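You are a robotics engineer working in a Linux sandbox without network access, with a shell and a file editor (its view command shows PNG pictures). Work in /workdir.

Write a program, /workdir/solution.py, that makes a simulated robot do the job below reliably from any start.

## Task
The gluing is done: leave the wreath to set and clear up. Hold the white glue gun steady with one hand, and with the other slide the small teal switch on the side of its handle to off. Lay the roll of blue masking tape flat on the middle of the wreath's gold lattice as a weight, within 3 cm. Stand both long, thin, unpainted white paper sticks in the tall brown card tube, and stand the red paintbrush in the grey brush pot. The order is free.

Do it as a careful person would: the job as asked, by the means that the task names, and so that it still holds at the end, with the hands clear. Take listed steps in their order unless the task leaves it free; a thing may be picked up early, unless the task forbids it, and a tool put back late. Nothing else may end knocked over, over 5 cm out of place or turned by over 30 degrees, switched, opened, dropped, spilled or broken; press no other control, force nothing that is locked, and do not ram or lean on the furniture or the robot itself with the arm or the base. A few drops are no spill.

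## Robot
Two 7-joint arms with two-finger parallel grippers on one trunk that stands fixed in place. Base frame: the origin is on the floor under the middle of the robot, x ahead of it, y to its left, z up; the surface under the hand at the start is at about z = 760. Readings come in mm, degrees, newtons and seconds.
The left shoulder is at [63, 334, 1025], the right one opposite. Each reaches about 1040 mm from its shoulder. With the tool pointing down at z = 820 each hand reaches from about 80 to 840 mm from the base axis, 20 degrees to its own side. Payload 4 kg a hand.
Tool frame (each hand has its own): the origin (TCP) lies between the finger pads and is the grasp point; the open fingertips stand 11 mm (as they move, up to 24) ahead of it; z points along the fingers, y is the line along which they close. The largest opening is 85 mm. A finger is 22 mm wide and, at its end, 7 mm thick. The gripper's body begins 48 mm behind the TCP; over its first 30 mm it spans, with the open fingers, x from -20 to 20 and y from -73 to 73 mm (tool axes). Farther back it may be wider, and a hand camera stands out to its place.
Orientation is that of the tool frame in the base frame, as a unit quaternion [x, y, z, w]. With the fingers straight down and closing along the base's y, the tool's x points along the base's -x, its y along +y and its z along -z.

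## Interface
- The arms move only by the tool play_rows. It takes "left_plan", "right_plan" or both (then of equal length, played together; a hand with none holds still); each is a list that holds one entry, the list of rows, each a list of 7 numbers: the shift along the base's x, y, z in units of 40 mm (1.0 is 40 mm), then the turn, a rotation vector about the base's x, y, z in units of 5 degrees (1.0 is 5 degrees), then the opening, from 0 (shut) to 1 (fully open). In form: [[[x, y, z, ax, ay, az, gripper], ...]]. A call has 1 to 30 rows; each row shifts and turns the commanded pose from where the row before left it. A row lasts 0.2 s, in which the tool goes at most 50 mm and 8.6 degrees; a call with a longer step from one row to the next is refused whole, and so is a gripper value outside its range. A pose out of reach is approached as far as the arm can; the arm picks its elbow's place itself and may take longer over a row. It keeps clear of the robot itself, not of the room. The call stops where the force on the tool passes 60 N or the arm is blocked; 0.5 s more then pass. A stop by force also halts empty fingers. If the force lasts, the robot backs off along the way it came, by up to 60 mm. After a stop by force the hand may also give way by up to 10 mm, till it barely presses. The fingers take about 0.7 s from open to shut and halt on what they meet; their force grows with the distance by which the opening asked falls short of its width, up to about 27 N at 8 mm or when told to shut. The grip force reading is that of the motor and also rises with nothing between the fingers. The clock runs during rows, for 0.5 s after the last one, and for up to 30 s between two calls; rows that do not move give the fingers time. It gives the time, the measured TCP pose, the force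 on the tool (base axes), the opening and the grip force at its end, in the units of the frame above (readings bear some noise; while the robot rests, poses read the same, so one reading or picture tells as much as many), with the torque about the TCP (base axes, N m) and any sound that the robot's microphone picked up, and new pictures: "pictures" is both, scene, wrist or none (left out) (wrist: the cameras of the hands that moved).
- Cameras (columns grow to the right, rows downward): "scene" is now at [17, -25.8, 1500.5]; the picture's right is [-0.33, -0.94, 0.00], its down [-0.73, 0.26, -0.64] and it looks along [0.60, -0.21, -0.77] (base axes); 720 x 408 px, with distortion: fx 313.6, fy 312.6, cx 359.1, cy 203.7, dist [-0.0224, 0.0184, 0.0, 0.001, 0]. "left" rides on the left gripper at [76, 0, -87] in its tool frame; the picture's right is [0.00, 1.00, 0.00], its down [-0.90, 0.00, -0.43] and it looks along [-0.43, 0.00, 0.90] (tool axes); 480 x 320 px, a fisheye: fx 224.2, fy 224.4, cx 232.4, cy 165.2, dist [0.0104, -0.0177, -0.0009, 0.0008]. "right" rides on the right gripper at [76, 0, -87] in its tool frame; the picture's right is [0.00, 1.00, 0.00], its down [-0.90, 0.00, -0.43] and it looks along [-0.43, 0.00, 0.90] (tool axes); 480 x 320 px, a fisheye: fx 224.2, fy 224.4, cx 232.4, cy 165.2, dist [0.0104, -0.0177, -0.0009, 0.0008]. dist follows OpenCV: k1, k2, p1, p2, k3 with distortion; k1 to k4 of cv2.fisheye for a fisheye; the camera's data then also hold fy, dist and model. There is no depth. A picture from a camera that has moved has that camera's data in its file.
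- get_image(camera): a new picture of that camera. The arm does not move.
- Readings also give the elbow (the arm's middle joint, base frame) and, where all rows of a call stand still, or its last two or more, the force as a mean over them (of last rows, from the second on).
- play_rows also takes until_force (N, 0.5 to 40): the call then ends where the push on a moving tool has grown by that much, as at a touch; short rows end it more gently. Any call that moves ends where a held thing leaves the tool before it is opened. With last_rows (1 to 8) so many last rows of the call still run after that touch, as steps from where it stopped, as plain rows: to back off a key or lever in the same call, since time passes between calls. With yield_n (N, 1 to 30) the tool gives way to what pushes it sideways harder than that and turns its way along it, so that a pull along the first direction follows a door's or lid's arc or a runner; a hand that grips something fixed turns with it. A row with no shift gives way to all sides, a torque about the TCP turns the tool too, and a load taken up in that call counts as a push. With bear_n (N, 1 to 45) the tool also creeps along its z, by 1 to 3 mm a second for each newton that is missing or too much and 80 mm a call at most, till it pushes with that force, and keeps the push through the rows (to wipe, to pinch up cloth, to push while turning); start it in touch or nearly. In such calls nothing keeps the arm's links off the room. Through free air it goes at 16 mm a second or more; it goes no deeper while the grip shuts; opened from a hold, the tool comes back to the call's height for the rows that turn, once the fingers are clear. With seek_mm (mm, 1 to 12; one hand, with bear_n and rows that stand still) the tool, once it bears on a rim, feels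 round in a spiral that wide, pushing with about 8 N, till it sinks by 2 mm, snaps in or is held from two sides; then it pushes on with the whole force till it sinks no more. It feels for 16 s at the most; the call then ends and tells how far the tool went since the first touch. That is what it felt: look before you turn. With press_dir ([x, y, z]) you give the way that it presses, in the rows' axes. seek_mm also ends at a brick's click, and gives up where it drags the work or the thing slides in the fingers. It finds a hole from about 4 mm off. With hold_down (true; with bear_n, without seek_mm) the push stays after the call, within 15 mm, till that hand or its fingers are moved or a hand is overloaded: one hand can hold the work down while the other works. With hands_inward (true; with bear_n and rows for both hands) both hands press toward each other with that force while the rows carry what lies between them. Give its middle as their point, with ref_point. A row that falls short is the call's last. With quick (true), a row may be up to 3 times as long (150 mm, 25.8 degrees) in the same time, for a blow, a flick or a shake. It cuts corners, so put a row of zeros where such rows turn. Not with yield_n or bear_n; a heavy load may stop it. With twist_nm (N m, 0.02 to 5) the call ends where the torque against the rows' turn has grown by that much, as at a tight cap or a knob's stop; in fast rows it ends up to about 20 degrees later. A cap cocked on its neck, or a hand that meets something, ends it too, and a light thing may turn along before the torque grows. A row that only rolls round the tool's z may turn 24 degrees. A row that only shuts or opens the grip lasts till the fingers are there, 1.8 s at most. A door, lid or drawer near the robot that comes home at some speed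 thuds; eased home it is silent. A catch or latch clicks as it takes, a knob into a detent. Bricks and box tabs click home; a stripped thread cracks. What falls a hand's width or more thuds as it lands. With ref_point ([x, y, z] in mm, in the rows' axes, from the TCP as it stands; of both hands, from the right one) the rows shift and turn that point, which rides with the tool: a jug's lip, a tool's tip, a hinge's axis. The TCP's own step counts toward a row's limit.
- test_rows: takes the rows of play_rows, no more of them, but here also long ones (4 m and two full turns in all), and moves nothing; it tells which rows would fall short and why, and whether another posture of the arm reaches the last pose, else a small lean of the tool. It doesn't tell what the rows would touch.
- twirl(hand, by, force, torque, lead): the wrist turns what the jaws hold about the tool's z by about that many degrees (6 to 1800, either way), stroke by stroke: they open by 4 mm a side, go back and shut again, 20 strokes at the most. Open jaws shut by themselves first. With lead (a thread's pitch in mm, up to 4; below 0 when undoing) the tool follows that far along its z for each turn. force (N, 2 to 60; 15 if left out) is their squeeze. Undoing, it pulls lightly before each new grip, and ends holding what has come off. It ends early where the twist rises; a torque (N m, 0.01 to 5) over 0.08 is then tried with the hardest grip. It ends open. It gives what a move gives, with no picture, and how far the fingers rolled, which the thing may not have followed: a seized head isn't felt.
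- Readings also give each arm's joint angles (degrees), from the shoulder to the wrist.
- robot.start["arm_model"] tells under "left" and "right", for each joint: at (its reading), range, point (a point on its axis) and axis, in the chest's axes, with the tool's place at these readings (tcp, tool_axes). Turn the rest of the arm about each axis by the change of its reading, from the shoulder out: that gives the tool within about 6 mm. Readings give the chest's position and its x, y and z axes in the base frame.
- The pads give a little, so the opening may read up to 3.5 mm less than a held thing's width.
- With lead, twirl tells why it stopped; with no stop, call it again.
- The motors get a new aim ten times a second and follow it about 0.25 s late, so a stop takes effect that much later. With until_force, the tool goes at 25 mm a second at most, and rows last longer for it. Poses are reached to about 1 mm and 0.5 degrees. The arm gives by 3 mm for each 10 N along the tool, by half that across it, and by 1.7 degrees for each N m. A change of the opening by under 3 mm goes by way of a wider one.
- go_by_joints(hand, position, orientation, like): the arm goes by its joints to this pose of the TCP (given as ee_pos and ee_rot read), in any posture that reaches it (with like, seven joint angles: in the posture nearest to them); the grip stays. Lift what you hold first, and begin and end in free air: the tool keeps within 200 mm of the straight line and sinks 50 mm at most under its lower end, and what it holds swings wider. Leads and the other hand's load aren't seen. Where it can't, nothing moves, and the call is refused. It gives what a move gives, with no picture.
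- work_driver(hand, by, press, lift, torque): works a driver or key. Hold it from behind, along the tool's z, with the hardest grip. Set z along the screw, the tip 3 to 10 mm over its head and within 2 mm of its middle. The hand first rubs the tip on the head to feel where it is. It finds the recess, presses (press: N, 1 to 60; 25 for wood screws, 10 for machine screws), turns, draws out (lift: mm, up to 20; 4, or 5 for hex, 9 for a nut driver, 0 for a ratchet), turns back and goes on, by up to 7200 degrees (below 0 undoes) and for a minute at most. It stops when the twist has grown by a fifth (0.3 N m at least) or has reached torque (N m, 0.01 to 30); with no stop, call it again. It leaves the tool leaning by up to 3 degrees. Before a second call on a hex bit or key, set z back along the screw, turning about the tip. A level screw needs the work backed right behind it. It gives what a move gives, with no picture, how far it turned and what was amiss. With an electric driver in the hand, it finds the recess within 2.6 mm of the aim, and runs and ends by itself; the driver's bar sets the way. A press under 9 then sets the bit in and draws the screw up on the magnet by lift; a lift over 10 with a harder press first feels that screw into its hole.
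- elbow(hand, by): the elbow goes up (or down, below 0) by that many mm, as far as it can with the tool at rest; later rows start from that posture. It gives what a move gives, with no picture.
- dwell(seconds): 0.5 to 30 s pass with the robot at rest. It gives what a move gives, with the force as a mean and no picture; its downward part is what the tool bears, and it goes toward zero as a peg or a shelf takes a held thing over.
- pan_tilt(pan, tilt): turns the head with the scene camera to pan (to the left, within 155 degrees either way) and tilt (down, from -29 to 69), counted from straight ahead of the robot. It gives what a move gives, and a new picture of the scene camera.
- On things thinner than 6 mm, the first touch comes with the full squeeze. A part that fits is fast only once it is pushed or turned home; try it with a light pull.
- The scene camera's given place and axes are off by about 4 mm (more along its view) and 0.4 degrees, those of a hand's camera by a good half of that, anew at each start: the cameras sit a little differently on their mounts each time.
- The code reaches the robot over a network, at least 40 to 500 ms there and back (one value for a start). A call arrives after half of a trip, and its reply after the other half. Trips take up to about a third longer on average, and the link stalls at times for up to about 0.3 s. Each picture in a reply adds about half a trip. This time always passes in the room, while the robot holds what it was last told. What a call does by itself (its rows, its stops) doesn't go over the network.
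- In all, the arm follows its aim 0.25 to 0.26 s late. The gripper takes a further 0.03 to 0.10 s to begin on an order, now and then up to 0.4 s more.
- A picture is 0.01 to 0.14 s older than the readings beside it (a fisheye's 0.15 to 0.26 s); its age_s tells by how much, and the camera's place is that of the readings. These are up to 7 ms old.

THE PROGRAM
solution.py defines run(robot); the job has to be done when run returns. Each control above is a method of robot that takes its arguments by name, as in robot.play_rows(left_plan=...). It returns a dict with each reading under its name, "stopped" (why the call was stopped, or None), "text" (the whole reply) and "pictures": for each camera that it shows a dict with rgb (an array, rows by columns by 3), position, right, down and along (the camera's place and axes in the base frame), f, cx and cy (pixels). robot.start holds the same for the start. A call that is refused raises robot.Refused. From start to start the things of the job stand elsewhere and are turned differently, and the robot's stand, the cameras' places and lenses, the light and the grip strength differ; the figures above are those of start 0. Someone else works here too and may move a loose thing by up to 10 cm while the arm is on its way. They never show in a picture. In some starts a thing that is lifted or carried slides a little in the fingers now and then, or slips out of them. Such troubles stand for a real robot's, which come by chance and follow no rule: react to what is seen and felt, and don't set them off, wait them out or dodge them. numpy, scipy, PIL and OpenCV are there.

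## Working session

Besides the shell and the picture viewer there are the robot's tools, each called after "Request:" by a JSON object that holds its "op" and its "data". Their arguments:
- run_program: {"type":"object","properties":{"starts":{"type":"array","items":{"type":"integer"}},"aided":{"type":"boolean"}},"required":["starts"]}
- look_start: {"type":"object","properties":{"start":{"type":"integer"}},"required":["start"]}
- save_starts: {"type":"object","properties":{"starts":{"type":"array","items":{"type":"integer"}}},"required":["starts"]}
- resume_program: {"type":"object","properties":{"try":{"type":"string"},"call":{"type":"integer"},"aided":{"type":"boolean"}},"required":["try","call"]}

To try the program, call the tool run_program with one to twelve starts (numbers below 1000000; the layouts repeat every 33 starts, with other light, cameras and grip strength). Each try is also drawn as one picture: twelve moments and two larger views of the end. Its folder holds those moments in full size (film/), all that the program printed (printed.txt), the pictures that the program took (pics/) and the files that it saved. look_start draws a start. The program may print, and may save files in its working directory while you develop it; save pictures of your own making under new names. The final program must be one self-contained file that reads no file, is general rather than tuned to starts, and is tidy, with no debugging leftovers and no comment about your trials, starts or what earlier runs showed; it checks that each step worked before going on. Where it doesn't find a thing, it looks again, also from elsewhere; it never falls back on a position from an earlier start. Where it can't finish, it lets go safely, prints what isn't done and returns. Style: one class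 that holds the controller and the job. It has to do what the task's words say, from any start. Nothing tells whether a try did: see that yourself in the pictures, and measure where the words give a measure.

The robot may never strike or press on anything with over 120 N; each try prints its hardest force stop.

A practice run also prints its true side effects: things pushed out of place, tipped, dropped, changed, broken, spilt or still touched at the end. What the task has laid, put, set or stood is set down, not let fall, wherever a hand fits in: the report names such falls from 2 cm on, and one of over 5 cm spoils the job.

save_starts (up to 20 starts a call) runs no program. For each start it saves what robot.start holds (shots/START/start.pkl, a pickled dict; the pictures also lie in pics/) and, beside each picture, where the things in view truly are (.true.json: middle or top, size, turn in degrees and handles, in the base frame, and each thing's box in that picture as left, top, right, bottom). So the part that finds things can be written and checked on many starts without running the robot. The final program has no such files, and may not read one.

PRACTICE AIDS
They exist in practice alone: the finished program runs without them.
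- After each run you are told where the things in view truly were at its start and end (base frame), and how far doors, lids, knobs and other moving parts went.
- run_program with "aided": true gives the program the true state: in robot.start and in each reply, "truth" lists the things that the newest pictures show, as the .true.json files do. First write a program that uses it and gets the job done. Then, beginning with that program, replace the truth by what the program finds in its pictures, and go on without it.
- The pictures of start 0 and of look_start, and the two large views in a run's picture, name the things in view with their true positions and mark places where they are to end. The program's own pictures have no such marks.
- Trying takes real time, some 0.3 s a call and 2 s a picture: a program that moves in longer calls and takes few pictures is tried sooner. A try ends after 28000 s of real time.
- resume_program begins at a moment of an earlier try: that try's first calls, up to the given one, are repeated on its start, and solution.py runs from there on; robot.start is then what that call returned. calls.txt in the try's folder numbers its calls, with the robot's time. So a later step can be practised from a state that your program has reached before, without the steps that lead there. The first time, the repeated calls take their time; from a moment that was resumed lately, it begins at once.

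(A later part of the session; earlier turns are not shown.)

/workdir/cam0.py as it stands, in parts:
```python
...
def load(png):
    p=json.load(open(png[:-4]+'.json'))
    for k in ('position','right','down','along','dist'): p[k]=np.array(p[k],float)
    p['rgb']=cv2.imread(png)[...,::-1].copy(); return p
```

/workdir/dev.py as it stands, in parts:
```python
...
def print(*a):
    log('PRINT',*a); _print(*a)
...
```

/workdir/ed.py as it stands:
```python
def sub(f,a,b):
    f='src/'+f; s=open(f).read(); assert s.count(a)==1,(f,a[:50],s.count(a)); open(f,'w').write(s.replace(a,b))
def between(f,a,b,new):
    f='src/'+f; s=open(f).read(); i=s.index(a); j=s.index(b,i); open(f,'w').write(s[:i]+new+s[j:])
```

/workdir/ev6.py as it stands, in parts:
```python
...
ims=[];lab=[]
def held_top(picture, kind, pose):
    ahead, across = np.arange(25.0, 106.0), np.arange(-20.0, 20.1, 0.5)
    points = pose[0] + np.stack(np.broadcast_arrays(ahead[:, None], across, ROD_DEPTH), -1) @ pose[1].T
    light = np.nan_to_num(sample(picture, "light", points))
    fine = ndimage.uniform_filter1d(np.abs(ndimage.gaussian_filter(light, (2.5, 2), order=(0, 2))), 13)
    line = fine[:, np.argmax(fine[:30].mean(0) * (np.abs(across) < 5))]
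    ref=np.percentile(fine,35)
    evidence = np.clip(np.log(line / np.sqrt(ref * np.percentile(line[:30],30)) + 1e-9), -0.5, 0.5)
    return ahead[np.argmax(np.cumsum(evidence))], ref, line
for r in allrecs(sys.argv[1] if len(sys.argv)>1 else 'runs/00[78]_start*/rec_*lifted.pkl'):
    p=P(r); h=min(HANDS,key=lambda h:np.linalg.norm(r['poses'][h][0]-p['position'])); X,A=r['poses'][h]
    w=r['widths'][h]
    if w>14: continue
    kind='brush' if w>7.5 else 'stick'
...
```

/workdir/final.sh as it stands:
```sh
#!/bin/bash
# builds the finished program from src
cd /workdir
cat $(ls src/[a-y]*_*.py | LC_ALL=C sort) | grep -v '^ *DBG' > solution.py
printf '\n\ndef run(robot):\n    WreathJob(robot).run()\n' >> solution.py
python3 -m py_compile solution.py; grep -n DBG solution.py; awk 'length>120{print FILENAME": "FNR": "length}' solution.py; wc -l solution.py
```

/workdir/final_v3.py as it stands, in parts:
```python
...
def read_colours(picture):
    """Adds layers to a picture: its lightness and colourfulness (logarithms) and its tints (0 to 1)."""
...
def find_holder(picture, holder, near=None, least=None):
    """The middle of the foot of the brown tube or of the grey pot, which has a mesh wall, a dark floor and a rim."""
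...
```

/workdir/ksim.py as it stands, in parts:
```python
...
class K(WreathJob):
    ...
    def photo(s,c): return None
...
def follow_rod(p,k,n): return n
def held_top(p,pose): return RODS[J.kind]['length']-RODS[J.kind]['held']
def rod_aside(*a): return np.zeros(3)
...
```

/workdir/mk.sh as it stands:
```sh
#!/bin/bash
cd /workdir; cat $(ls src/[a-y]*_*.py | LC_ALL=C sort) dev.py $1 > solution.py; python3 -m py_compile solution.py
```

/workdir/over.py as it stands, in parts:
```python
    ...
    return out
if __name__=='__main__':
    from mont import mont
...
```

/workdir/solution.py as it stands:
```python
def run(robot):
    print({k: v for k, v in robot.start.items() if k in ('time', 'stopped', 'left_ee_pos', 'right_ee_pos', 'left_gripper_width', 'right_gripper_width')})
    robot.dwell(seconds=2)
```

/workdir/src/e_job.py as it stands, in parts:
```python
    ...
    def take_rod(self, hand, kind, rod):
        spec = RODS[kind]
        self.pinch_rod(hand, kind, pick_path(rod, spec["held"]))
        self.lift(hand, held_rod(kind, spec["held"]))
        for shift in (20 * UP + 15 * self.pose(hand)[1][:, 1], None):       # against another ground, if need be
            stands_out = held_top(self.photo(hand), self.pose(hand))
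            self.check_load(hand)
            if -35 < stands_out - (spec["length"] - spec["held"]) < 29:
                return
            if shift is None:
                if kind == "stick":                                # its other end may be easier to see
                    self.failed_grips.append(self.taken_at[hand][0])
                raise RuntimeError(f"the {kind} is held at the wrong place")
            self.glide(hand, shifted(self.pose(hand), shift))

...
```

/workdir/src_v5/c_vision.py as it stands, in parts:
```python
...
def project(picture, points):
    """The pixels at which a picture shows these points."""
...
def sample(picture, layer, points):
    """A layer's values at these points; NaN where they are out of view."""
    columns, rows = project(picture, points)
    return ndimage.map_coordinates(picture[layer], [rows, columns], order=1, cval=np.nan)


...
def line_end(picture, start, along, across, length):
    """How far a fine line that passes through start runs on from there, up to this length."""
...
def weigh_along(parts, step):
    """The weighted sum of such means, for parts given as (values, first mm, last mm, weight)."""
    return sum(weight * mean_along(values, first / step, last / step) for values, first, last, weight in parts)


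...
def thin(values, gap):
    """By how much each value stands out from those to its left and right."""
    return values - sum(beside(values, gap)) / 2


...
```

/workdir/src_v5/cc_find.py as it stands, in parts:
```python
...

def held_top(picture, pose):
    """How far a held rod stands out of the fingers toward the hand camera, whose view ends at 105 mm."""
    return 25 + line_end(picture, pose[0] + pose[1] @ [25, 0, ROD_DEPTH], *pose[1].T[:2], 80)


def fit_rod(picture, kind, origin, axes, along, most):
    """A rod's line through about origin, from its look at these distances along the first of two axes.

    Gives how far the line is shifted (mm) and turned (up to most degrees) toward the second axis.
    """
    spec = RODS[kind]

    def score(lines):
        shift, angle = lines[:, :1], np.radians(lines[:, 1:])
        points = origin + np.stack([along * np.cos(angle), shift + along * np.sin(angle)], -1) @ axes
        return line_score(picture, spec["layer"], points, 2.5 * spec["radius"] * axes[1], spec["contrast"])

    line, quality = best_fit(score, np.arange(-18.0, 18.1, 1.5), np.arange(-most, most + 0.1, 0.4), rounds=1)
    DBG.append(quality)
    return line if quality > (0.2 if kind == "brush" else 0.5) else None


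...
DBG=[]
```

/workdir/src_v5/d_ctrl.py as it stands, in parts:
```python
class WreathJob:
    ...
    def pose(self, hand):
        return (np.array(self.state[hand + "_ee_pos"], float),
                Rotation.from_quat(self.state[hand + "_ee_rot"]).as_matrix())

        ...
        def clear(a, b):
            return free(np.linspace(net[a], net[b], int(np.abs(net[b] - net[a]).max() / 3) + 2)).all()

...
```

Request:
{"op": "resume_program", "data": {"try": "026_start1028", "call": 159}}

```text
start 1028: the program ran to its end; ended at 314 s after 1 calls; force stops 0; side effects: bare stick was dropped, not set down; picture: runs/028_start1028/film.png
truly, at the start (base frame, mm): glue gun middle [628.0, 286.0, 779.0], turned -89.0 degrees; masking tape middle [608.0, -291.0, 772.0], turned 83.0 degrees; lattice top [834.0, 12.0, 788.0], turned -90.0 degrees; unpainted paper stick middle [356.0, 1.0, 763.0], turned 94.0 degrees; tall card tube middle [411.0, -360.0, 870.0], turned -39.0 degrees; unpainted paper stick middle [480.0, -49.0, 763.0], turned -90.0 degrees; art brush middle [569.0, 16.0, 765.0], turned 124.0 degrees; brush pot middle [334.0, 392.0, 809.0], turned -154.0 degrees
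truly, at the end (base frame, mm): glue gun middle [630.0, 287.0, 778.0], turned -86.0 degrees; masking tape middle [839.0, 7.0, 801.0], turned 122.0 degrees; lattice top [834.0, 13.0, 788.0], turned -90.0 degrees; unpainted paper stick middle [563.0, -305.0, 763.0], turned 92.0 degrees; tall card tube middle [411.0, -360.0, 870.0], turned -39.0 degrees; unpainted paper stick middle [480.0, -49.0, 763.0], turned -90.0 degrees; art brush middle [309.0, 409.0, 857.0], turned 136.0 degrees; brush pot middle [334.0, 392.0, 809.0], turned -154.0 degrees
truly, parts that move: first fern leaf tip turns from -60 (shut) to 60 (open) degrees: -0 at the start, -0 to -0 on the way, -0 at the end; first fern leaf middle turns from -60 (shut) to 60 (open) degrees: 0 at the start, 0 to 0 on the way, 0 at the end; second fern leaf tip turns from -60 (shut) to 60 (open) degrees: -0 at the start, -0 to -0 on the way, -0 at the end; second fern leaf middle turns from -60 (shut) to 60 (open) degrees: -0 at the start, -0 to -0 on the way, -0 at the end; third fern leaf middle turns from -60 (shut) to 60 (open) degrees: 0 at the start, 0 to 0 on the way, 0 at the end; glue gun trigger turns from 0 (shut) to 20 (open) degrees: -0 at the start, -0 to -0 on the way, -0 at the end; fourth tuft of red petals turns from -35 (shut) to 65 (open) degrees: 0 at the start, 0 to 0 on the way, 0 at the end; third tuft of red petals turns from -35 (shut) to 65 (open) degrees: 0 at the start, 0 to 0 on the way, 0 at the end
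{'stopped': 'stopped (left hand): the held thing left the tool; the commanded pose is now the measured one', 'time': 311.5, 'left_ee_pos': [503.0, -233.4, 1385.9], 'left_gripper_width': 0.0, 'right_ee_pos': [420.7, -619.9, 1269.0], 'right_gripper_width': 24.1}
```

Request:
{"op": "resume_program", "data": {"try": "026_start1028", "call": 187}}

```text
start 1028: the program ran to its end; ended at 373 s after 1 calls; force stops 0; side effects: none; picture: runs/029_start1028/film.png
truly, at the start (base frame, mm): glue gun middle [628.0, 286.0, 779.0], turned -89.0 degrees; masking tape middle [608.0, -291.0, 772.0], turned 83.0 degrees; lattice top [834.0, 12.0, 788.0], turned -90.0 degrees; unpainted paper stick middle [356.0, 1.0, 763.0], turned 94.0 degrees; tall card tube middle [411.0, -360.0, 870.0], turned -39.0 degrees; unpainted paper stick middle [480.0, -49.0, 763.0], turned -90.0 degrees; art brush middle [569.0, 16.0, 765.0], turned 124.0 degrees; brush pot middle [334.0, 392.0, 809.0], turned -154.0 degrees
truly, at the end (base frame, mm): glue gun middle [630.0, 287.0, 778.0], turned -86.0 degrees; masking tape middle [839.0, 7.0, 801.0], turned 122.0 degrees; lattice top [834.0, 13.0, 788.0], turned -90.0 degrees; unpainted paper stick middle [569.0, -288.0, 763.0], turned 53.0 degrees; tall card tube middle [411.0, -360.0, 870.0], turned -39.0 degrees; unpainted paper stick middle [482.0, -49.0, 763.0], turned -92.0 degrees; art brush middle [309.0, 409.0, 857.0], turned 136.0 degrees; brush pot middle [334.0, 392.0, 809.0], turned -154.0 degrees
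truly, parts that move: glue gun trigger turns from 0 (shut) to 20 (open) degrees: -0 at the start, -0 to -0 on the way, -0 at the end; first fern leaf middle turns from -60 (shut) to 60 (open) degrees: 0 at the start, 0 to 0 on the way, 0 at the end; second fern leaf middle turns from -60 (shut) to 60 (open) degrees: -0 at the start, -0 to -0 on the way, -0 at the end
{'stopped': None, 'time': 370.2, 'left_ee_pos': [554.9, -272.6, 1305.9], 'left_gripper_width': 0.0, 'right_ee_pos': [420.2, -620.0, 1270.0], 'right_gripper_width': 85.1}
```

```bash
cd /workdir && cp final_v3.py solution.py && for f in $(grep -l "left the tool\|lost what" runs/*/printed.txt); do d=$(dirname $f); echo "$(basename $d): $(grep -c 'left the tool' $f) transit, $(grep -c 'lost what' $f) other"; [ -f $d/log.txt ] && grep "STOP.*left the tool" $d/log.txt | cut -c1-75; done; ls runs/028_start1028 runs/028_start1028/film; cat runs/028_start1028/calls.txt | tail -4
```

```text
007_start0: 2 transit, 0 other
009_start37: 3 transit, 1 other
#58 t=107.2 go_b r [771.9, -34.8, 914.9] F[-0.1, -0.5, 0.0] w0.0 g26.6  dq=
#249 t=417.2 go_b r [261.5, -127.7, 944.5] F[-0.2, 0.4, -0.5] w0.0 g26.2  d
#456 t=818.6 go_b r [792.8, -178.2, 933.9] F[0.6, 0.2, -0.5] w0.0 g26.5  dq
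009_start39: 3 transit, 2 other
#78 t=128.0 go_b l [494.0, -276.9, 904.4] F[0.3, 0.4, -0.7] w0.4 g19.8  dq=
#94 t=155.8 go_b l [557.5, -288.1, 904.5] F[-0.5, -0.4, 0.3] w0.0 g21.1  dq
#110 t=185.2 go_b l [655.8, -253.5, 909.4] F[5.4, 4.4, 0.9] w0.2 g20.9  dq=
010_start37: 1 transit, 0 other
#164 t=301.6 go_b r [415.5, -94.3, 970.2] F[0.2, -0.3, -0.4] w0.0 g26.8  dq
010_start39: 0 transit, 1 other
010_start46: 2 transit, 0 other
#59 t=117.4 play r [749.1, -203.2, 905.6] F[0.6, 0.7, 0.1] w0.0 g23.4  STOP
#76 t=150.6 play r [719.2, -263.6, 906.7] F[0.2, -0.3, 0.6] w0.1 g21.6  STO
013_start60: 1 transit, 0 other
#61 t=113.5 play r [819.2, -335.7, 907.3] F[0.5, 0.2, 0.2] w0.0 g34.9  STOP
013_start63: 1 transit, 1 other
#92 t=170.9 go_b r [409.2, 451.6, 1053.6] F[-0.1, -0.1, 0.8] w0.0 g27.7  dq
014_start69: 1 transit, 0 other
#254 t=424.1 play r [532.6, -75.0, 899.5] F[0.1, 0.0, 0.0] w0.0 g23.6  STOP
#348 t=587.8 play r [477.2, 23.2, 799.9] F[-0.3, 0.5, 1.1] w0.2 g25.0  STOP
020_start87: 1 transit, 0 other
#60 t=127.5 play r [828.5, -425.4, 905.6] F[-0.1, -0.4, 0.2] w0.0 g28.6  ST
021_start1007: 1 transit, 0 other
022_start93: 1 transit, 0 other
#115 t=227.8 go_b r [491.4, 363.7, 1118.2] F[-0.2, 0.8, 0.1] w0.1 g16.3  dq
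022_start94: 3 transit, 0 other
#65 t=125.7 go_b r [846.4, -315.8, 904.6] F[-0.5, -0.4, 0.5] w0.2 g35.4  dq
#82 t=160.1 play r [860.5, -326.4, 896.2] F[-0.5, 0.3, 0.4] w0.0 g32.6  STO
#99 t=196.1 play r [869.3, -322.3, 909.0] F[0.2, -0.4, 0.4] w0.1 g34.4  STO
#191 t=381.2 play l [390.2, 570.8, 933.9] F[0.7, -0.3, 0.0] w0.0 g35.1 {'un
022_start95: 1 transit, 1 other
#143 t=281.2 play r [388.1, 298.2, 1046.9] F[0.2, 0.1, 0.9] w0.0 g34.2  STO
025_start1018: 0 transit, 1 other
026_start1028: 3 transit, 1 other
028_start1028: 1 transit, 0 other
runs/028_start1028:
calls.txt
film
film.png
printed.txt
solution.py

runs/028_start1028/film:
00_0s.png
01_20s.png
02_38s.png
03_62s.png
04_80s.png
05_103s.png
06_124s.png
07_152s.png
08_181s.png
09_228s.png
10_270s.png
11_314s.png
157 306.5 s get_image
158 309.7 s go_by_joints
159 311.5 s go_by_joints
160 314.1 s dwell
```

```bash
cd /workdir && cat > solution.py <<'E'
def run(robot):
    s = robot.start
    print({k: s[k] for k in ('time', 'left_ee_pos', 'left_ee_rot', 'left_gripper_width', 'left_grasp_force', 'left_force', 'left_joint angles')})
    for cam in ('scene', 'left'):
        r = robot.get_image(camera=cam)
        print(r['time'], r['left_gripper_width'], [(t['centre'], t.get('yaw'), t.get('size')) for t in r.get('truth', []) if 'paper stick' in t['name']])
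E
```

```text
(no output)
```

Request:
{"op": "resume_program", "data": {"try": "026_start1028", "call": 158, "aided": true}}

```text
start 1028: the program crashed; ended at 310 s after 1 calls; force stops 0; side effects: bare stick is still touched; picture: runs/030_start1028/film.png
truly, at the start (base frame, mm): glue gun middle [628.0, 286.0, 779.0], turned -89.0 degrees; masking tape middle [608.0, -291.0, 772.0], turned 83.0 degrees; lattice top [834.0, 12.0, 788.0], turned -90.0 degrees; unpainted paper stick middle [356.0, 1.0, 763.0], turned 94.0 degrees; tall card tube middle [411.0, -360.0, 870.0], turned -39.0 degrees; unpainted paper stick middle [480.0, -49.0, 763.0], turned -90.0 degrees; art brush middle [569.0, 16.0, 765.0], turned 124.0 degrees; brush pot middle [334.0, 392.0, 809.0], turned -154.0 degrees
truly, at the end (base frame, mm): glue gun middle [630.0, 287.0, 778.0], turned -86.0 degrees; masking tape middle [839.0, 7.0, 801.0], turned 122.0 degrees; lattice top [834.0, 13.0, 788.0], turned -90.0 degrees; unpainted paper stick middle [604.0, -40.0, 1082.0], turned 78.0 degrees; tall card tube middle [411.0, -360.0, 870.0], turned -39.0 degrees; unpainted paper stick middle [480.0, -49.0, 763.0], turned -90.0 degrees; art brush middle [309.0, 409.0, 857.0], turned 136.0 degrees; brush pot middle [334.0, 392.0, 809.0], turned -154.0 degrees
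truly, parts that move: first fern leaf tip turns from -60 (shut) to 60 (open) degrees: -0 at the start, -0 to -0 on the way, -0 at the end; first fern leaf middle turns from -60 (shut) to 60 (open) degrees: 0 at the start, 0 to 0 on the way, 0 at the end; second fern leaf tip turns from -60 (shut) to 60 (open) degrees: -0 at the start, -0 to -0 on the way, -0 at the end; second fern leaf middle turns from -60 (shut) to 60 (open) degrees: -0 at the start, -0 to -0 on the way, -0 at the end; third fern leaf middle turns from -60 (shut) to 60 (open) degrees: 0 at the start, 0 to 0 on the way, 0 at the end; glue gun trigger turns from 0 (shut) to 20 (open) degrees: -0 at the start, -0 to -0 on the way, -0 at the end; fourth tuft of red petals turns from -35 (shut) to 65 (open) degrees: 0 at the start, 0 to 0 on the way, 0 at the end; third tuft of red petals turns from -35 (shut) to 65 (open) degrees: 0 at the start, 0 to 0 on the way, 0 at the end
{'time': 309.7, 'left_ee_pos': [580.0, -122.8, 1190.3], 'left_ee_rot': [-0.618, 0.684, -0.331, -0.199], 'left_gripper_width': 5.3, 'left_grasp_force': 41.9, 'left_force': [-0.1, 0.2, 0.2], 'left_joint angles': [19.5, 32.3, -14.2, 53.9, -28.2, 65.2, 71.5]}
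Traceback (most recent call last):
  File "solution.py", line 6, in run
    print(r['time'], r['left_gripper_width'], [(t['centre'], t.get('yaw'), t.get('size')) for t in r.get('truth', []) if 'paper stick' in t['name']])
          ~^^^^^^^^
KeyError: 'time'
```

```bash
cd /workdir && cp final_v3.py solution.py && ls -d runs/03* && ls runs/030_start1028/pics
```

```text
runs/030_start1028
194_scene.json
194_scene.png
```

```bash
cd /workdir && python3 - <<'E'
import numpy as np
from scipy.spatial.transform import Rotation as R
A=R.from_quat([-0.618,0.684,-0.331,-0.199]).as_matrix(); p=np.array([580,-122.8,1190.3])
print(A.round(2)); print('middle in tool',((np.array([604,-40,1082])-p)@A).round(1), 'foot',(p+A@[-338,0,20.5]).round())
E
grep -n "FAR\|slip" dev.py | head
```

```text
[[-0.16 -0.98  0.14]
 [-0.71  0.02 -0.7 ]
 [ 0.68 -0.21 -0.7 ]]
middle in tool [-136.8    0.3   21.3] foot [636. 104. 945.]
```

View /workdir/runs/026_start1029/film.png

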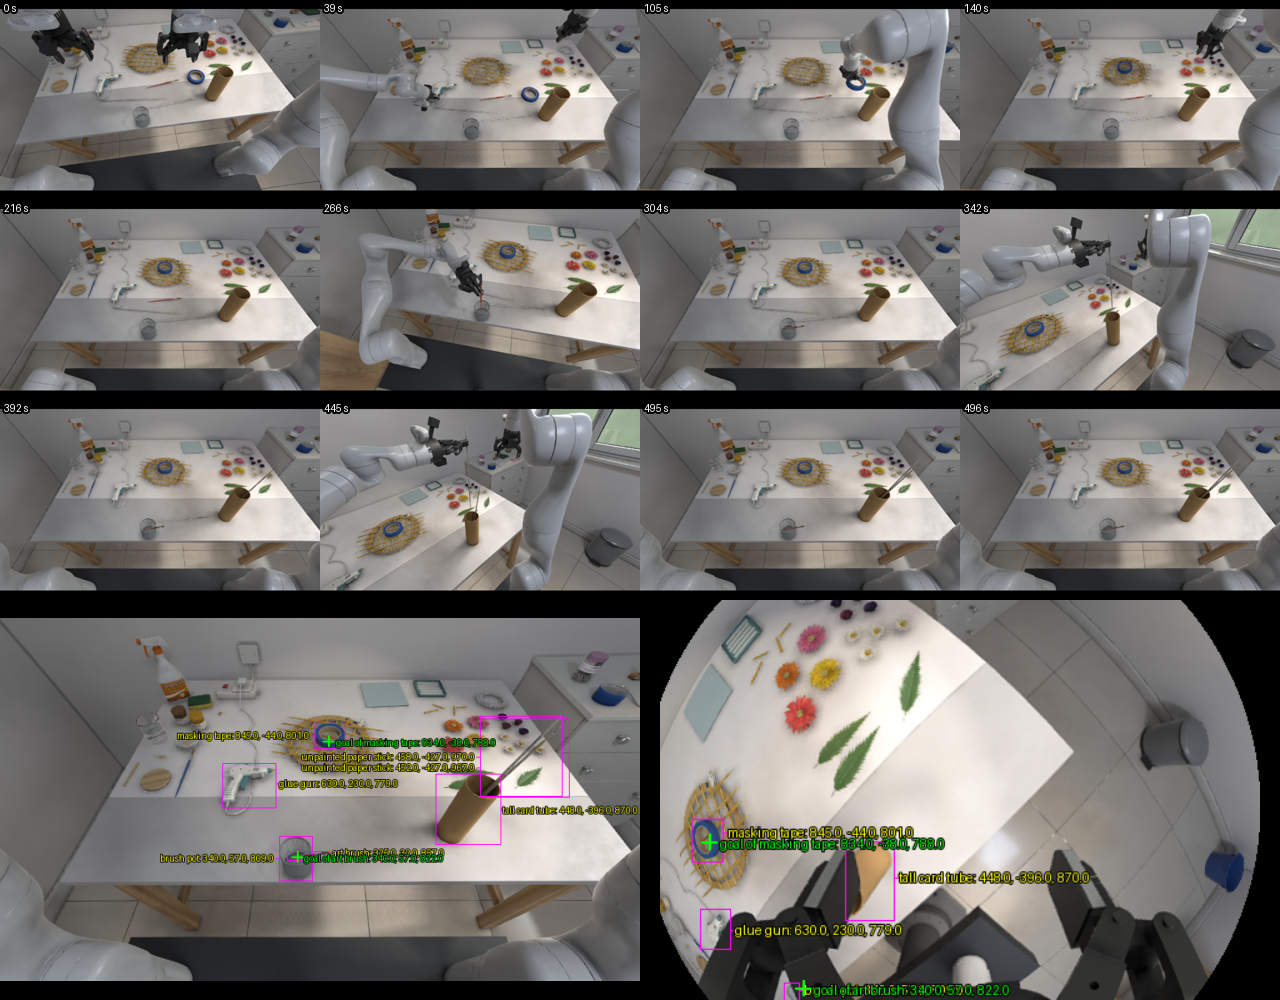

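```bash
cd /workdir && cmp solution.py final_v3.py && python3 - <<'E'
import json,glob,re,cv2,numpy as np
exec(''.join(open(f).read() for f in sorted(glob.glob('src/[a-y]*_*.py'))))
d='runs/026_start1029/'
L=[l.split() for l in open(d+'calls.txt')]
ab={'go_by_joints':'J','play_rows':'p','dwell':'d','get_image':'I','pan_tilt':'H'}
print(' '.join((f'[{l[0]}@{l[1]}]' if l[3]=='get_image' else ab[l[3]]) for l in L[70:]))
for f in sorted(glob.glob(d+'pics/*.json'))[3:]:
    j=json.load(open(f)); n=f.split('/')[-1][:-5]
    if 'scene' in n:
        j['rgb']=cv2.imread(f[:-5]+'.png')[:,:,::-1]; j.setdefault('model','pinhole')
        try:
            p=find_holder(read_colours(j),'pot',np.array([338,45,760.])); print(n[:3],'pot',None if p is None else p[:2].round().astype(int).tolist(),end='; ')
        except Exception as e: print(n,e,list(j)); break
    else: print(n,[round(x) for x in j['position']],end='; ')
E
```

```text
H [72@126.3] H [74@131.6] p J J d [79@143.7] p p p p p p d [87@157.8] J J J p H [93@173.2] p J J p H [99@179.1] p J p H [104@183.3] p p J J J J p p p p J J H [118@216.4] p J J J J d [125@232.4] p p p p p p d [133@246.2] p d [136@248.3] J J J p H [142@256.7] p J p H [147@260.7] p H [150@266.0] p p p p p p J J J H [161@286.5] p J J d [166@298.2] J J H [170@304.1] p J J J d [176@317.4] p p p p p p d [184@331.1] J J J p H [190@341.5] p H [193@346.7] p p p p p p J J J H [204@372.0] p J J J d [210@385.7] J J J p J J J d [219@403.2] J J p J J J d [227@420.4] p p p p p p d [235@434.2] J J J J p H [242@445.4] p H [245@450.6] p p p p p p J J H [255@474.3] p J J J d [261@488.1] J J J H [266@495.6]
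008 pot [338, 44]; 009 pot [338, 43]; 017_left [414, 326, 927]; 020_left [440, 321, 874]; 024_left [461, 305, 830]; 032_right [648, 184, 979]; 034_right [648, 184, 978]; 044_right [648, 182, 976]; 046_right [648, 182, 976]; 059 pot [339, 43]; 060 pot [338, 43]; 067_right [660, -321, 998]; 073_right [656, -325, 903]; 081_right [838, 17, 1025]; 090 pot [338, 43]; 091 pot [338, 43]; 092 pot [339, 43]; 093 pot [338, 43]; 099_right [611, -213, 992]; 108_right [600, -220, 985]; 114 pot [341, 45]; 115 pot [341, 45]; 120 pot [341, 60]; 121 pot [343, 61]; 125 pot [343, 61]; 126 pot [343, 61]; 141 pot [340, 61]; 142 pot [341, 62]; 150_left [587, -141, 991]; 159_left [582, -147, 986]; 162_left [567, -149, 1007]; 168 pot [342, 62]; 169 pot [342, 63]; 173 pot [342, 61]; 174 pot [341, 61]; 176 pot [342, 64]; 177 pot [342, 63]; 188 pot [341, 61]; 189 pot [342, 61]; 194_left [342, 63, 1160]; 198 pot [342, 61]; 199 pot [342, 61]; 205_left [462, -123, 991]; 214_left [466, -130, 987]; 219 pot None; 220 pot None; 222 pot None; 223 pot None; 234 pot [340, 61]; 235 pot [340, 61]; 241_right [453, -397, 1343]; 251_left [405, 39, 991]; 260_left [453, -328, 991]; 268_left [447, -327, 987]; 275 pot None; 276 pot None; 278 pot None; 279 pot None; 288 pot [341, 62]; 289 pot [341, 62]; 295_right [447, -399, 1343]; 299 pot [341, 61]; 300 pot [341, 61]; 
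```

```bash
cd /workdir && python3 - <<'E'
import cv2,numpy as np
d='runs/026_start1029/pics/'
top=np.hstack([cv2.resize(cv2.imread(d+n+'_scene.png')[70:330,240:500],(480,480),interpolation=cv2.INTER_CUBIC) for n in ('115','121','126')])
bot=np.hstack([cv2.imread(d+'108_right.png'),cv2.resize(cv2.imread(d+'169_scene.png')[100:330,200:545],(480,320)),cv2.resize(cv2.imread(d+'174_scene.png')[100:330,200:545],(480,320))])
cv2.imwrite('v/pot1029.png',np.vstack([top,bot]))
E
sed -n 87,118p runs/026_start1029/calls.txt | tr '\n' ';'
```

```text
87 157.8 s get_image;88 163.5 s go_by_joints;89 168.7 s go_by_joints;90 171.2 s go_by_joints;91 171.9 s play_rows;92 173.1 s pan_tilt;93 173.2 s get_image;94 174.2 s play_rows;95 175.6 s go_by_joints;96 177.1 s go_by_joints;97 177.9 s play_rows;98 179.0 s pan_tilt;99 179.1 s get_image;100 180.0 s play_rows;101 181.2 s go_by_joints;102 182.0 s play_rows;103 183.0 s pan_tilt;104 183.3 s get_image;105 184.3 s play_rows;106 185.1 s play_rows;107 189.3 s go_by_joints;108 192.7 s go_by_joints;109 196.3 s go_by_joints;110 199.4 s go_by_joints;111 204.9 s play_rows;112 206.3 s play_rows;113 207.5 s play_rows;114 209.4 s play_rows;115 212.2 s go_by_joints;116 215.2 s go_by_joints;117 216.3 s pan_tilt;118 216.4 s get_image;
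```

View /workdir/v/pot1029.png

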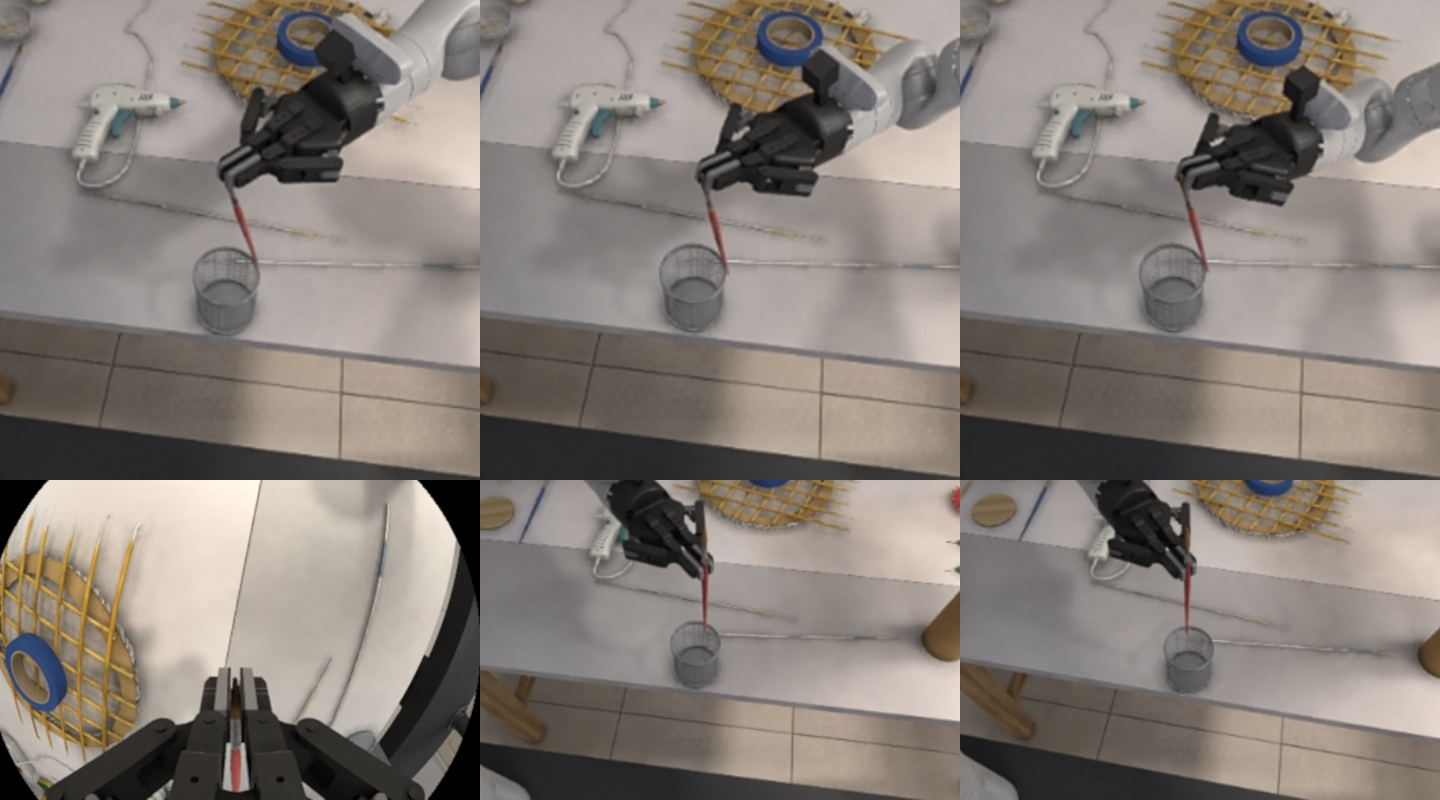

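```bash
cd /workdir && cat > ht.py <<'E'
import json,glob,cv2,pickle,numpy as np
exec(''.join(open(f).read() for f in sorted(glob.glob('src/[a-y]*_*.py'))))
def from_file(f):
    j=json.load(open(f+'.json')); j['rgb']=cv2.imread(f+'.png')[:,:,::-1]
    y=np.array(j['right']); d=np.array(j['down']); a=np.array(j['along'])
    A=np.column_stack([-0.9*d-0.43*a,y,-0.43*d+0.9*a]); U,_,V=np.linalg.svd(A); A=U@V
    return read_colours(j),(np.array(j['position'])-A@HAND_CAMERA,A)
def records():
    out=[]
    for f in sorted(glob.glob('runs/0[012]*/rec_*held_top.pkl')):
        r=pickle.load(open(f,'rb')); p=r['picture']; p['rgb']=cv2.imdecode(p['rgb'],1)
        hand=min(HANDS,key=lambda h:np.linalg.norm(r['poses'][h][0]-p['position'])); pose=r['poses'][hand]
        kind='brush' if r['widths'][hand]>7.5 else 'stick'; true=None
        for t in r['truth'] or []:
            if t['name'] in('art brush','unpainted paper stick') and t['centre'][2]>830:
                m=(np.array(t['centre'])-pose[0])@pose[1]
                if abs(m[1])<15 and abs(m[2]-20)<60: true=m[0]+t['size'][0]/2 if t['size'][0]>200 else m[0]+(112.5 if 'brush' in t['name'] else 204); kind='brush' if 'brush' in t['name'] else 'stick'
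        out.append((f[5:-13],kind,true,read_colours(p),pose))
    return out
def strip(p,pose):
    pts=pose[0]+np.stack(np.meshgrid(np.arange(110,10,-0.5),np.arange(-20,20.1,0.5),[ROD_DEPTH],indexing='ij'),-1)[:,:,0]@pose[1].T
    c,r=project(p,pts); return cv2.remap(np.ascontiguousarray(p['rgb']),c.astype(np.float32),r.astype(np.float32),cv2.INTER_LINEAR)[:,:,::-1].copy()
if __name__=='__main__':
    R=[(n,'brush',None,*from_file('runs/026_start1029/pics/'+n)) for n in('108_right','159_left','162_left')]+records()
    for kind in RODS:
        S=[r for r in R if r[1]==kind]; v=[held_top(r[3],r[4]) for r in S]
        print(kind,len(S),' '.join('%d/%s'%(a,'-' if r[2] is None else '%d'%r[2]) for a,r in zip(v,S)))
    ims=[]
    for r in [r for r in R if r[1]=='brush'][:36]+[r for r in R if r[1]=='stick'][::4][:36]:
        im=strip(r[3],r[4]); cv2.putText(im,'%d'%held_top(r[3],r[4]),(2,14),0,0.5,(0,0,255),1); ims.append(im)
    ims+=[ims[0]*0]*(-len(ims)%18)
    cv2.imwrite('v/ht.png',np.vstack([np.hstack(ims[i:i+18]) for i in range(0,len(ims),18)]))
E
python3 ht.py
```

```text
brush 90 67/- 105/- 79/- 80/79 81/75 83/-429 81/77 80/74 79/78 82/79 80/76 82/76 86/536 75/75 78/78 81/75 80/73 80/78 82/81 80/76 79/75 80/377 80/75 81/78 78/77 105/75 84/75 81/76 83/546 80/75 81/76 80/77 105/23 105/21 105/21 105/22 105/21 105/21 105/21 79/77 79/77 80/77 53/377 80/74 101/75 100/75 98/78 99/77 83/79 82/82 80/76 79/76 63/78 102/78 81/78 81/79 80/78 82/79 80/77 78/76 81/82 70/-452 80/75 80/79 78/75 82/79 82/77 77/75 71/369 81/76 80/76 81/76 78/77 105/76 84/75 80/75 82/80 82/79 69/480 66/477 83/77 84/78 81/76 84/80 79/76 52/389 90/76 81/75 79/77 79/75
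stick 131 81/81 83/84 84/79 83/80 83/78 84/77 76/75 83/84 84/83 86/84 105/80 81/80 78/73 80/75 82/79 79/77 78/76 85/80 81/75 83/80 83/78 81/74 80/74 86/80 84/80 78/75 81/78 70/66 86/83 105/105 105/105 105/108 105/108 60/59 60/59 53/50 53/50 91/89 83/78 92/100 81/80 81/81 82/78 82/78 82/77 83/78 88/87 81/76 84/79 57/- 85/84 83/83 81/78 81/79 81/81 53/49 85/82 84/77 83/78 82/80 105/105 105/105 83/80 84/80 81/79 83/79 86/77 97/88 81/78 83/80 82/80 83/82 81/77 103/98 103/98 85/80 82/80 84/81 105/106 91/105 84/82 84/81 83/82 71/73 69/65 68/66 69/65 105/81 85/81 70/63 68/62 70/67 71/67 68/65 69/65 71/66 71/69 72/70 70/70 73/71 70/69 73/69 71/66 70/66 89/104 70/70 70/64 70/64 73/67 72/66 70/65 71/66 70/64 70/65 74/68 70/64 71/67 72/66 70/67 70/68 72/69 68/66 69/70 69/67 93/89 69/64 72/66 70/68 69/69 69/65 69/65
```

View /workdir/v/ht.png

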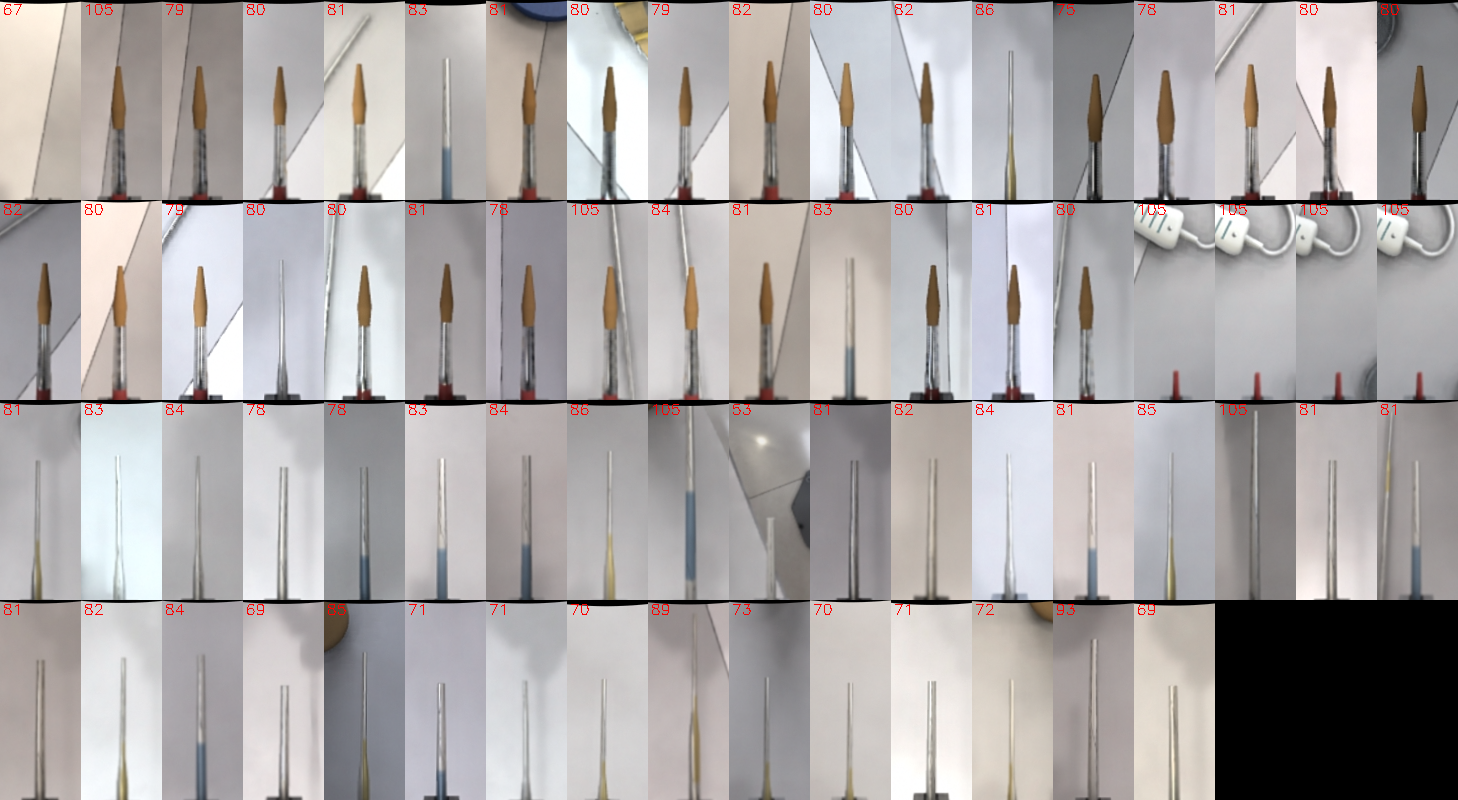

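```bash
cd /workdir && cp -r src src_v6 && python3 - <<'E'
from ed import *
between('cc_find.py','def held_top(','def fit_rod(','''def held_top(picture, kind, pose):
    """How far a held rod stands out of the fingers toward the hand camera, whose view ends at 105 mm."""
    if kind == "stick":
        return 25 + line_end(picture, pose[0] + pose[1] @ [25, 0, ROD_DEPTH], *pose[1].T[:2], 80)
    ahead, aside = np.arange(10.0, 111.0), np.arange(-20.0, 21.0)
    points = pose[0] + ROD_DEPTH * pose[1][:, 2] + np.stack(np.meshgrid(ahead, aside, indexing="ij"), -1) @ pose[1].T[:2]
    tan = thin(np.nan_to_num(sample(picture, "tan", points)), 10)
    bristles = weigh_along([(tan, -30, -3, 1), (np.abs(tan), 3, 10, -0.3)], 1)[:, np.abs(aside) < 5].max(1)
    DBG.append(bristles.max())
    return ahead[np.argmax(bristles)] if bristles.max() > 0.3 else 0.0


''')
sub('e_job.py','held_top(self.photo(hand), self.pose(hand))','held_top(self.photo(hand), kind, self.pose(hand))')
E
sed -i 's/def held_top(p,pose)/def held_top(p,k,pose)/' ksim.py
cat > ht2.py <<'E'
from ht import *
R=[(n,'brush',None,*from_file('runs/026_start1029/pics/'+n)) for n in('108_right','159_left','162_left')]+records()
o={}
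for r in R:
    DBG.clear(); v=held_top(r[3],'brush',r[4]); k=r[1] if r[2] is None or abs(r[2])<200 else 'stick'
    o.setdefault(k,[]).append((round(float(DBG[-1]),2),int(v),None if r[2] is None else int(r[2])))
print(o['brush'][:3]); print(sorted(o['brush'],key=lambda x:x[0])); print(sorted(o['stick'],key=lambda x:-x[0])[:12])
E
python3 ht2.py
```

```text
[(0.01, 0, None), (0.99, 77, None), (1.0, 76, None)]
[(0.0, 0, 21), (0.0, 0, 22), (0.0, 0, 21), (0.0, 0, 82), (0.01, 0, None), (0.01, 0, 23), (0.01, 0, 21), (0.01, 0, 21), (0.01, 0, 21), (0.79, 96, 77), (0.9, 79, 78), (0.92, 79, 79), (0.95, 77, 75), (0.96, 76, 75), (0.97, 79, 76), (0.98, 79, 79), (0.98, 79, 79), (0.99, 77, None), (0.99, 80, 77), (0.99, 80, 76), (0.99, 77, 76), (0.99, 79, 74), (0.99, 61, 78), (0.99, 76, 76), (0.99, 78, 75), (0.99, 77, 76), (0.99, 77, 75), (0.99, 76, 77), (1.0, 76, None), (1.0, 78, 79), (1.0, 79, 75), (1.0, 75, 74), (1.0, 78, 78), (1.0, 79, 76), (1.0, 74, 75), (1.0, 72, 78), (1.0, 80, 75), (1.0, 77, 73), (1.0, 75, 78), (1.0, 78, 81), (1.0, 77, 75), (1.0, 79, 75), (1.0, 79, 78), (1.0, 78, 77), (1.0, 76, 75), (1.0, 76, 75), (1.0, 79, 76), (1.0, 79, 75), (1.0, 76, 77), (1.0, 78, 77), (1.0, 79, 77), (1.0, 76, 77), (1.0, 78, 76), (1.0, 76, 76), (1.0, 79, 78), (1.0, 77, 78), (1.0, 78, 79), (1.0, 79, 78), (1.0, 78, 79), (1.0, 77, 77), (1.0, 79, 82), (1.0, 78, 79), (1.0, 77, 75), (1.0, 78, 77), (1.0, 75, 75), (1.0, 78, 76), (1.0, 78, 76), (1.0, 77, 77), (1.0, 78, 76), (1.0, 78, 75), (1.0, 80, 80), (1.0, 79, 79), (1.0, 79, 77), (1.0, 79, 78), (1.0, 79, 76), (1.0, 81, 80), (1.0, 75, 76), (1.0, 77, 76), (1.0, 79, 75), (1.0, 77, 75)]
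[(0.66, 40, 536), (0.59, 42, 77), (0.59, 58, 104), (0.58, 40, 78), (0.57, 40, 82), (0.57, 40, 81), (0.56, 53, 106), (0.56, 57, 105), (0.55, 40, 81), (0.55, 40, 80), (0.54, 40, 80), (0.54, 40, 83)]
```

```bash
cd /workdir && cat > ht3.py <<'E'
from ht import *
ims=[]
for r in records():
    if r[1]!='brush' or r[2] is None or not 30<r[2]<200: continue
    DBG.clear(); v=held_top(r[3],'brush',r[4])
    if abs(v-r[2])>9: print(r[0],v,r[2],DBG[-1]); ims.append(r[3]['rgb'][:,120:360,::-1])
cv2.imwrite('v/ht3.png',np.hstack(ims))
E
python3 ht3.py
```

```text
014_start67/rec_048 96.0 77.79104364197366 0.791180544362825
014_start67/rec_118 0.0 82.61754567190627 0.0005635916846268152
014_start70/rec_018 61.0 78.50947719541729 0.9917258929312643
```

View /workdir/v/ht3.png

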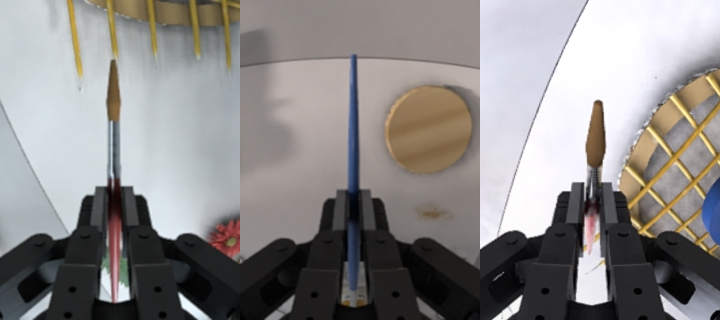

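```bash
cd /workdir && python3 - <<'E'
from ed import *
between('cc_find.py','def held_top(','def fit_rod(','''def held_top(picture, kind, pose):
    """How far a held rod stands out of the fingers toward the hand camera, whose view ends at 105 mm."""
    grip, (along, across, _) = pose[0] + ROD_DEPTH * pose[1][:, 2], pose[1].T
    if kind == "stick":
        return 25 + line_end(picture, grip + 25 * along, along, across, 80)
    ahead, aside = np.arange(10.0, 111.0), np.arange(-20.0, 21.0)
    points = grip + ahead[:, None, None] * along + aside[:, None] * across
    tan = thin(np.nan_to_num(sample(picture, "tan", points)), 10)
    bristles = weigh_along([(tan, -30, -3, 1), (np.abs(tan), 3, 10, -0.3)], 1)[:, np.abs(aside) < 5].max(1)
    DBG.append(bristles.max())
    return ahead[np.argmax(bristles)] if bristles.max() > 0.3 else 0.0


''')
E
python3 ht2.py | head -1; python3 - <<'E'
import sys; sys.path.insert(0,'/workdir')
from ht import *
print([int(held_top(r[3],'stick',r[4])) for r in records() if r[1]=='stick'][:12])
E
./final.sh; python3 ksim.py 0 11; ./mk.sh
```

```text
[(0.01, 0, None), (0.99, 77, None), (1.0, 76, None)]
[81, 83, 84, 83, 83, 84, 76, 83, 84, 86, 105, 81]
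1412 solution.py
0 57 2923 1396 7s r r r | All done.
11 63 2913 1441 7s r r r | All done.
22 58 2626 1382 7s l r r | All done.
```

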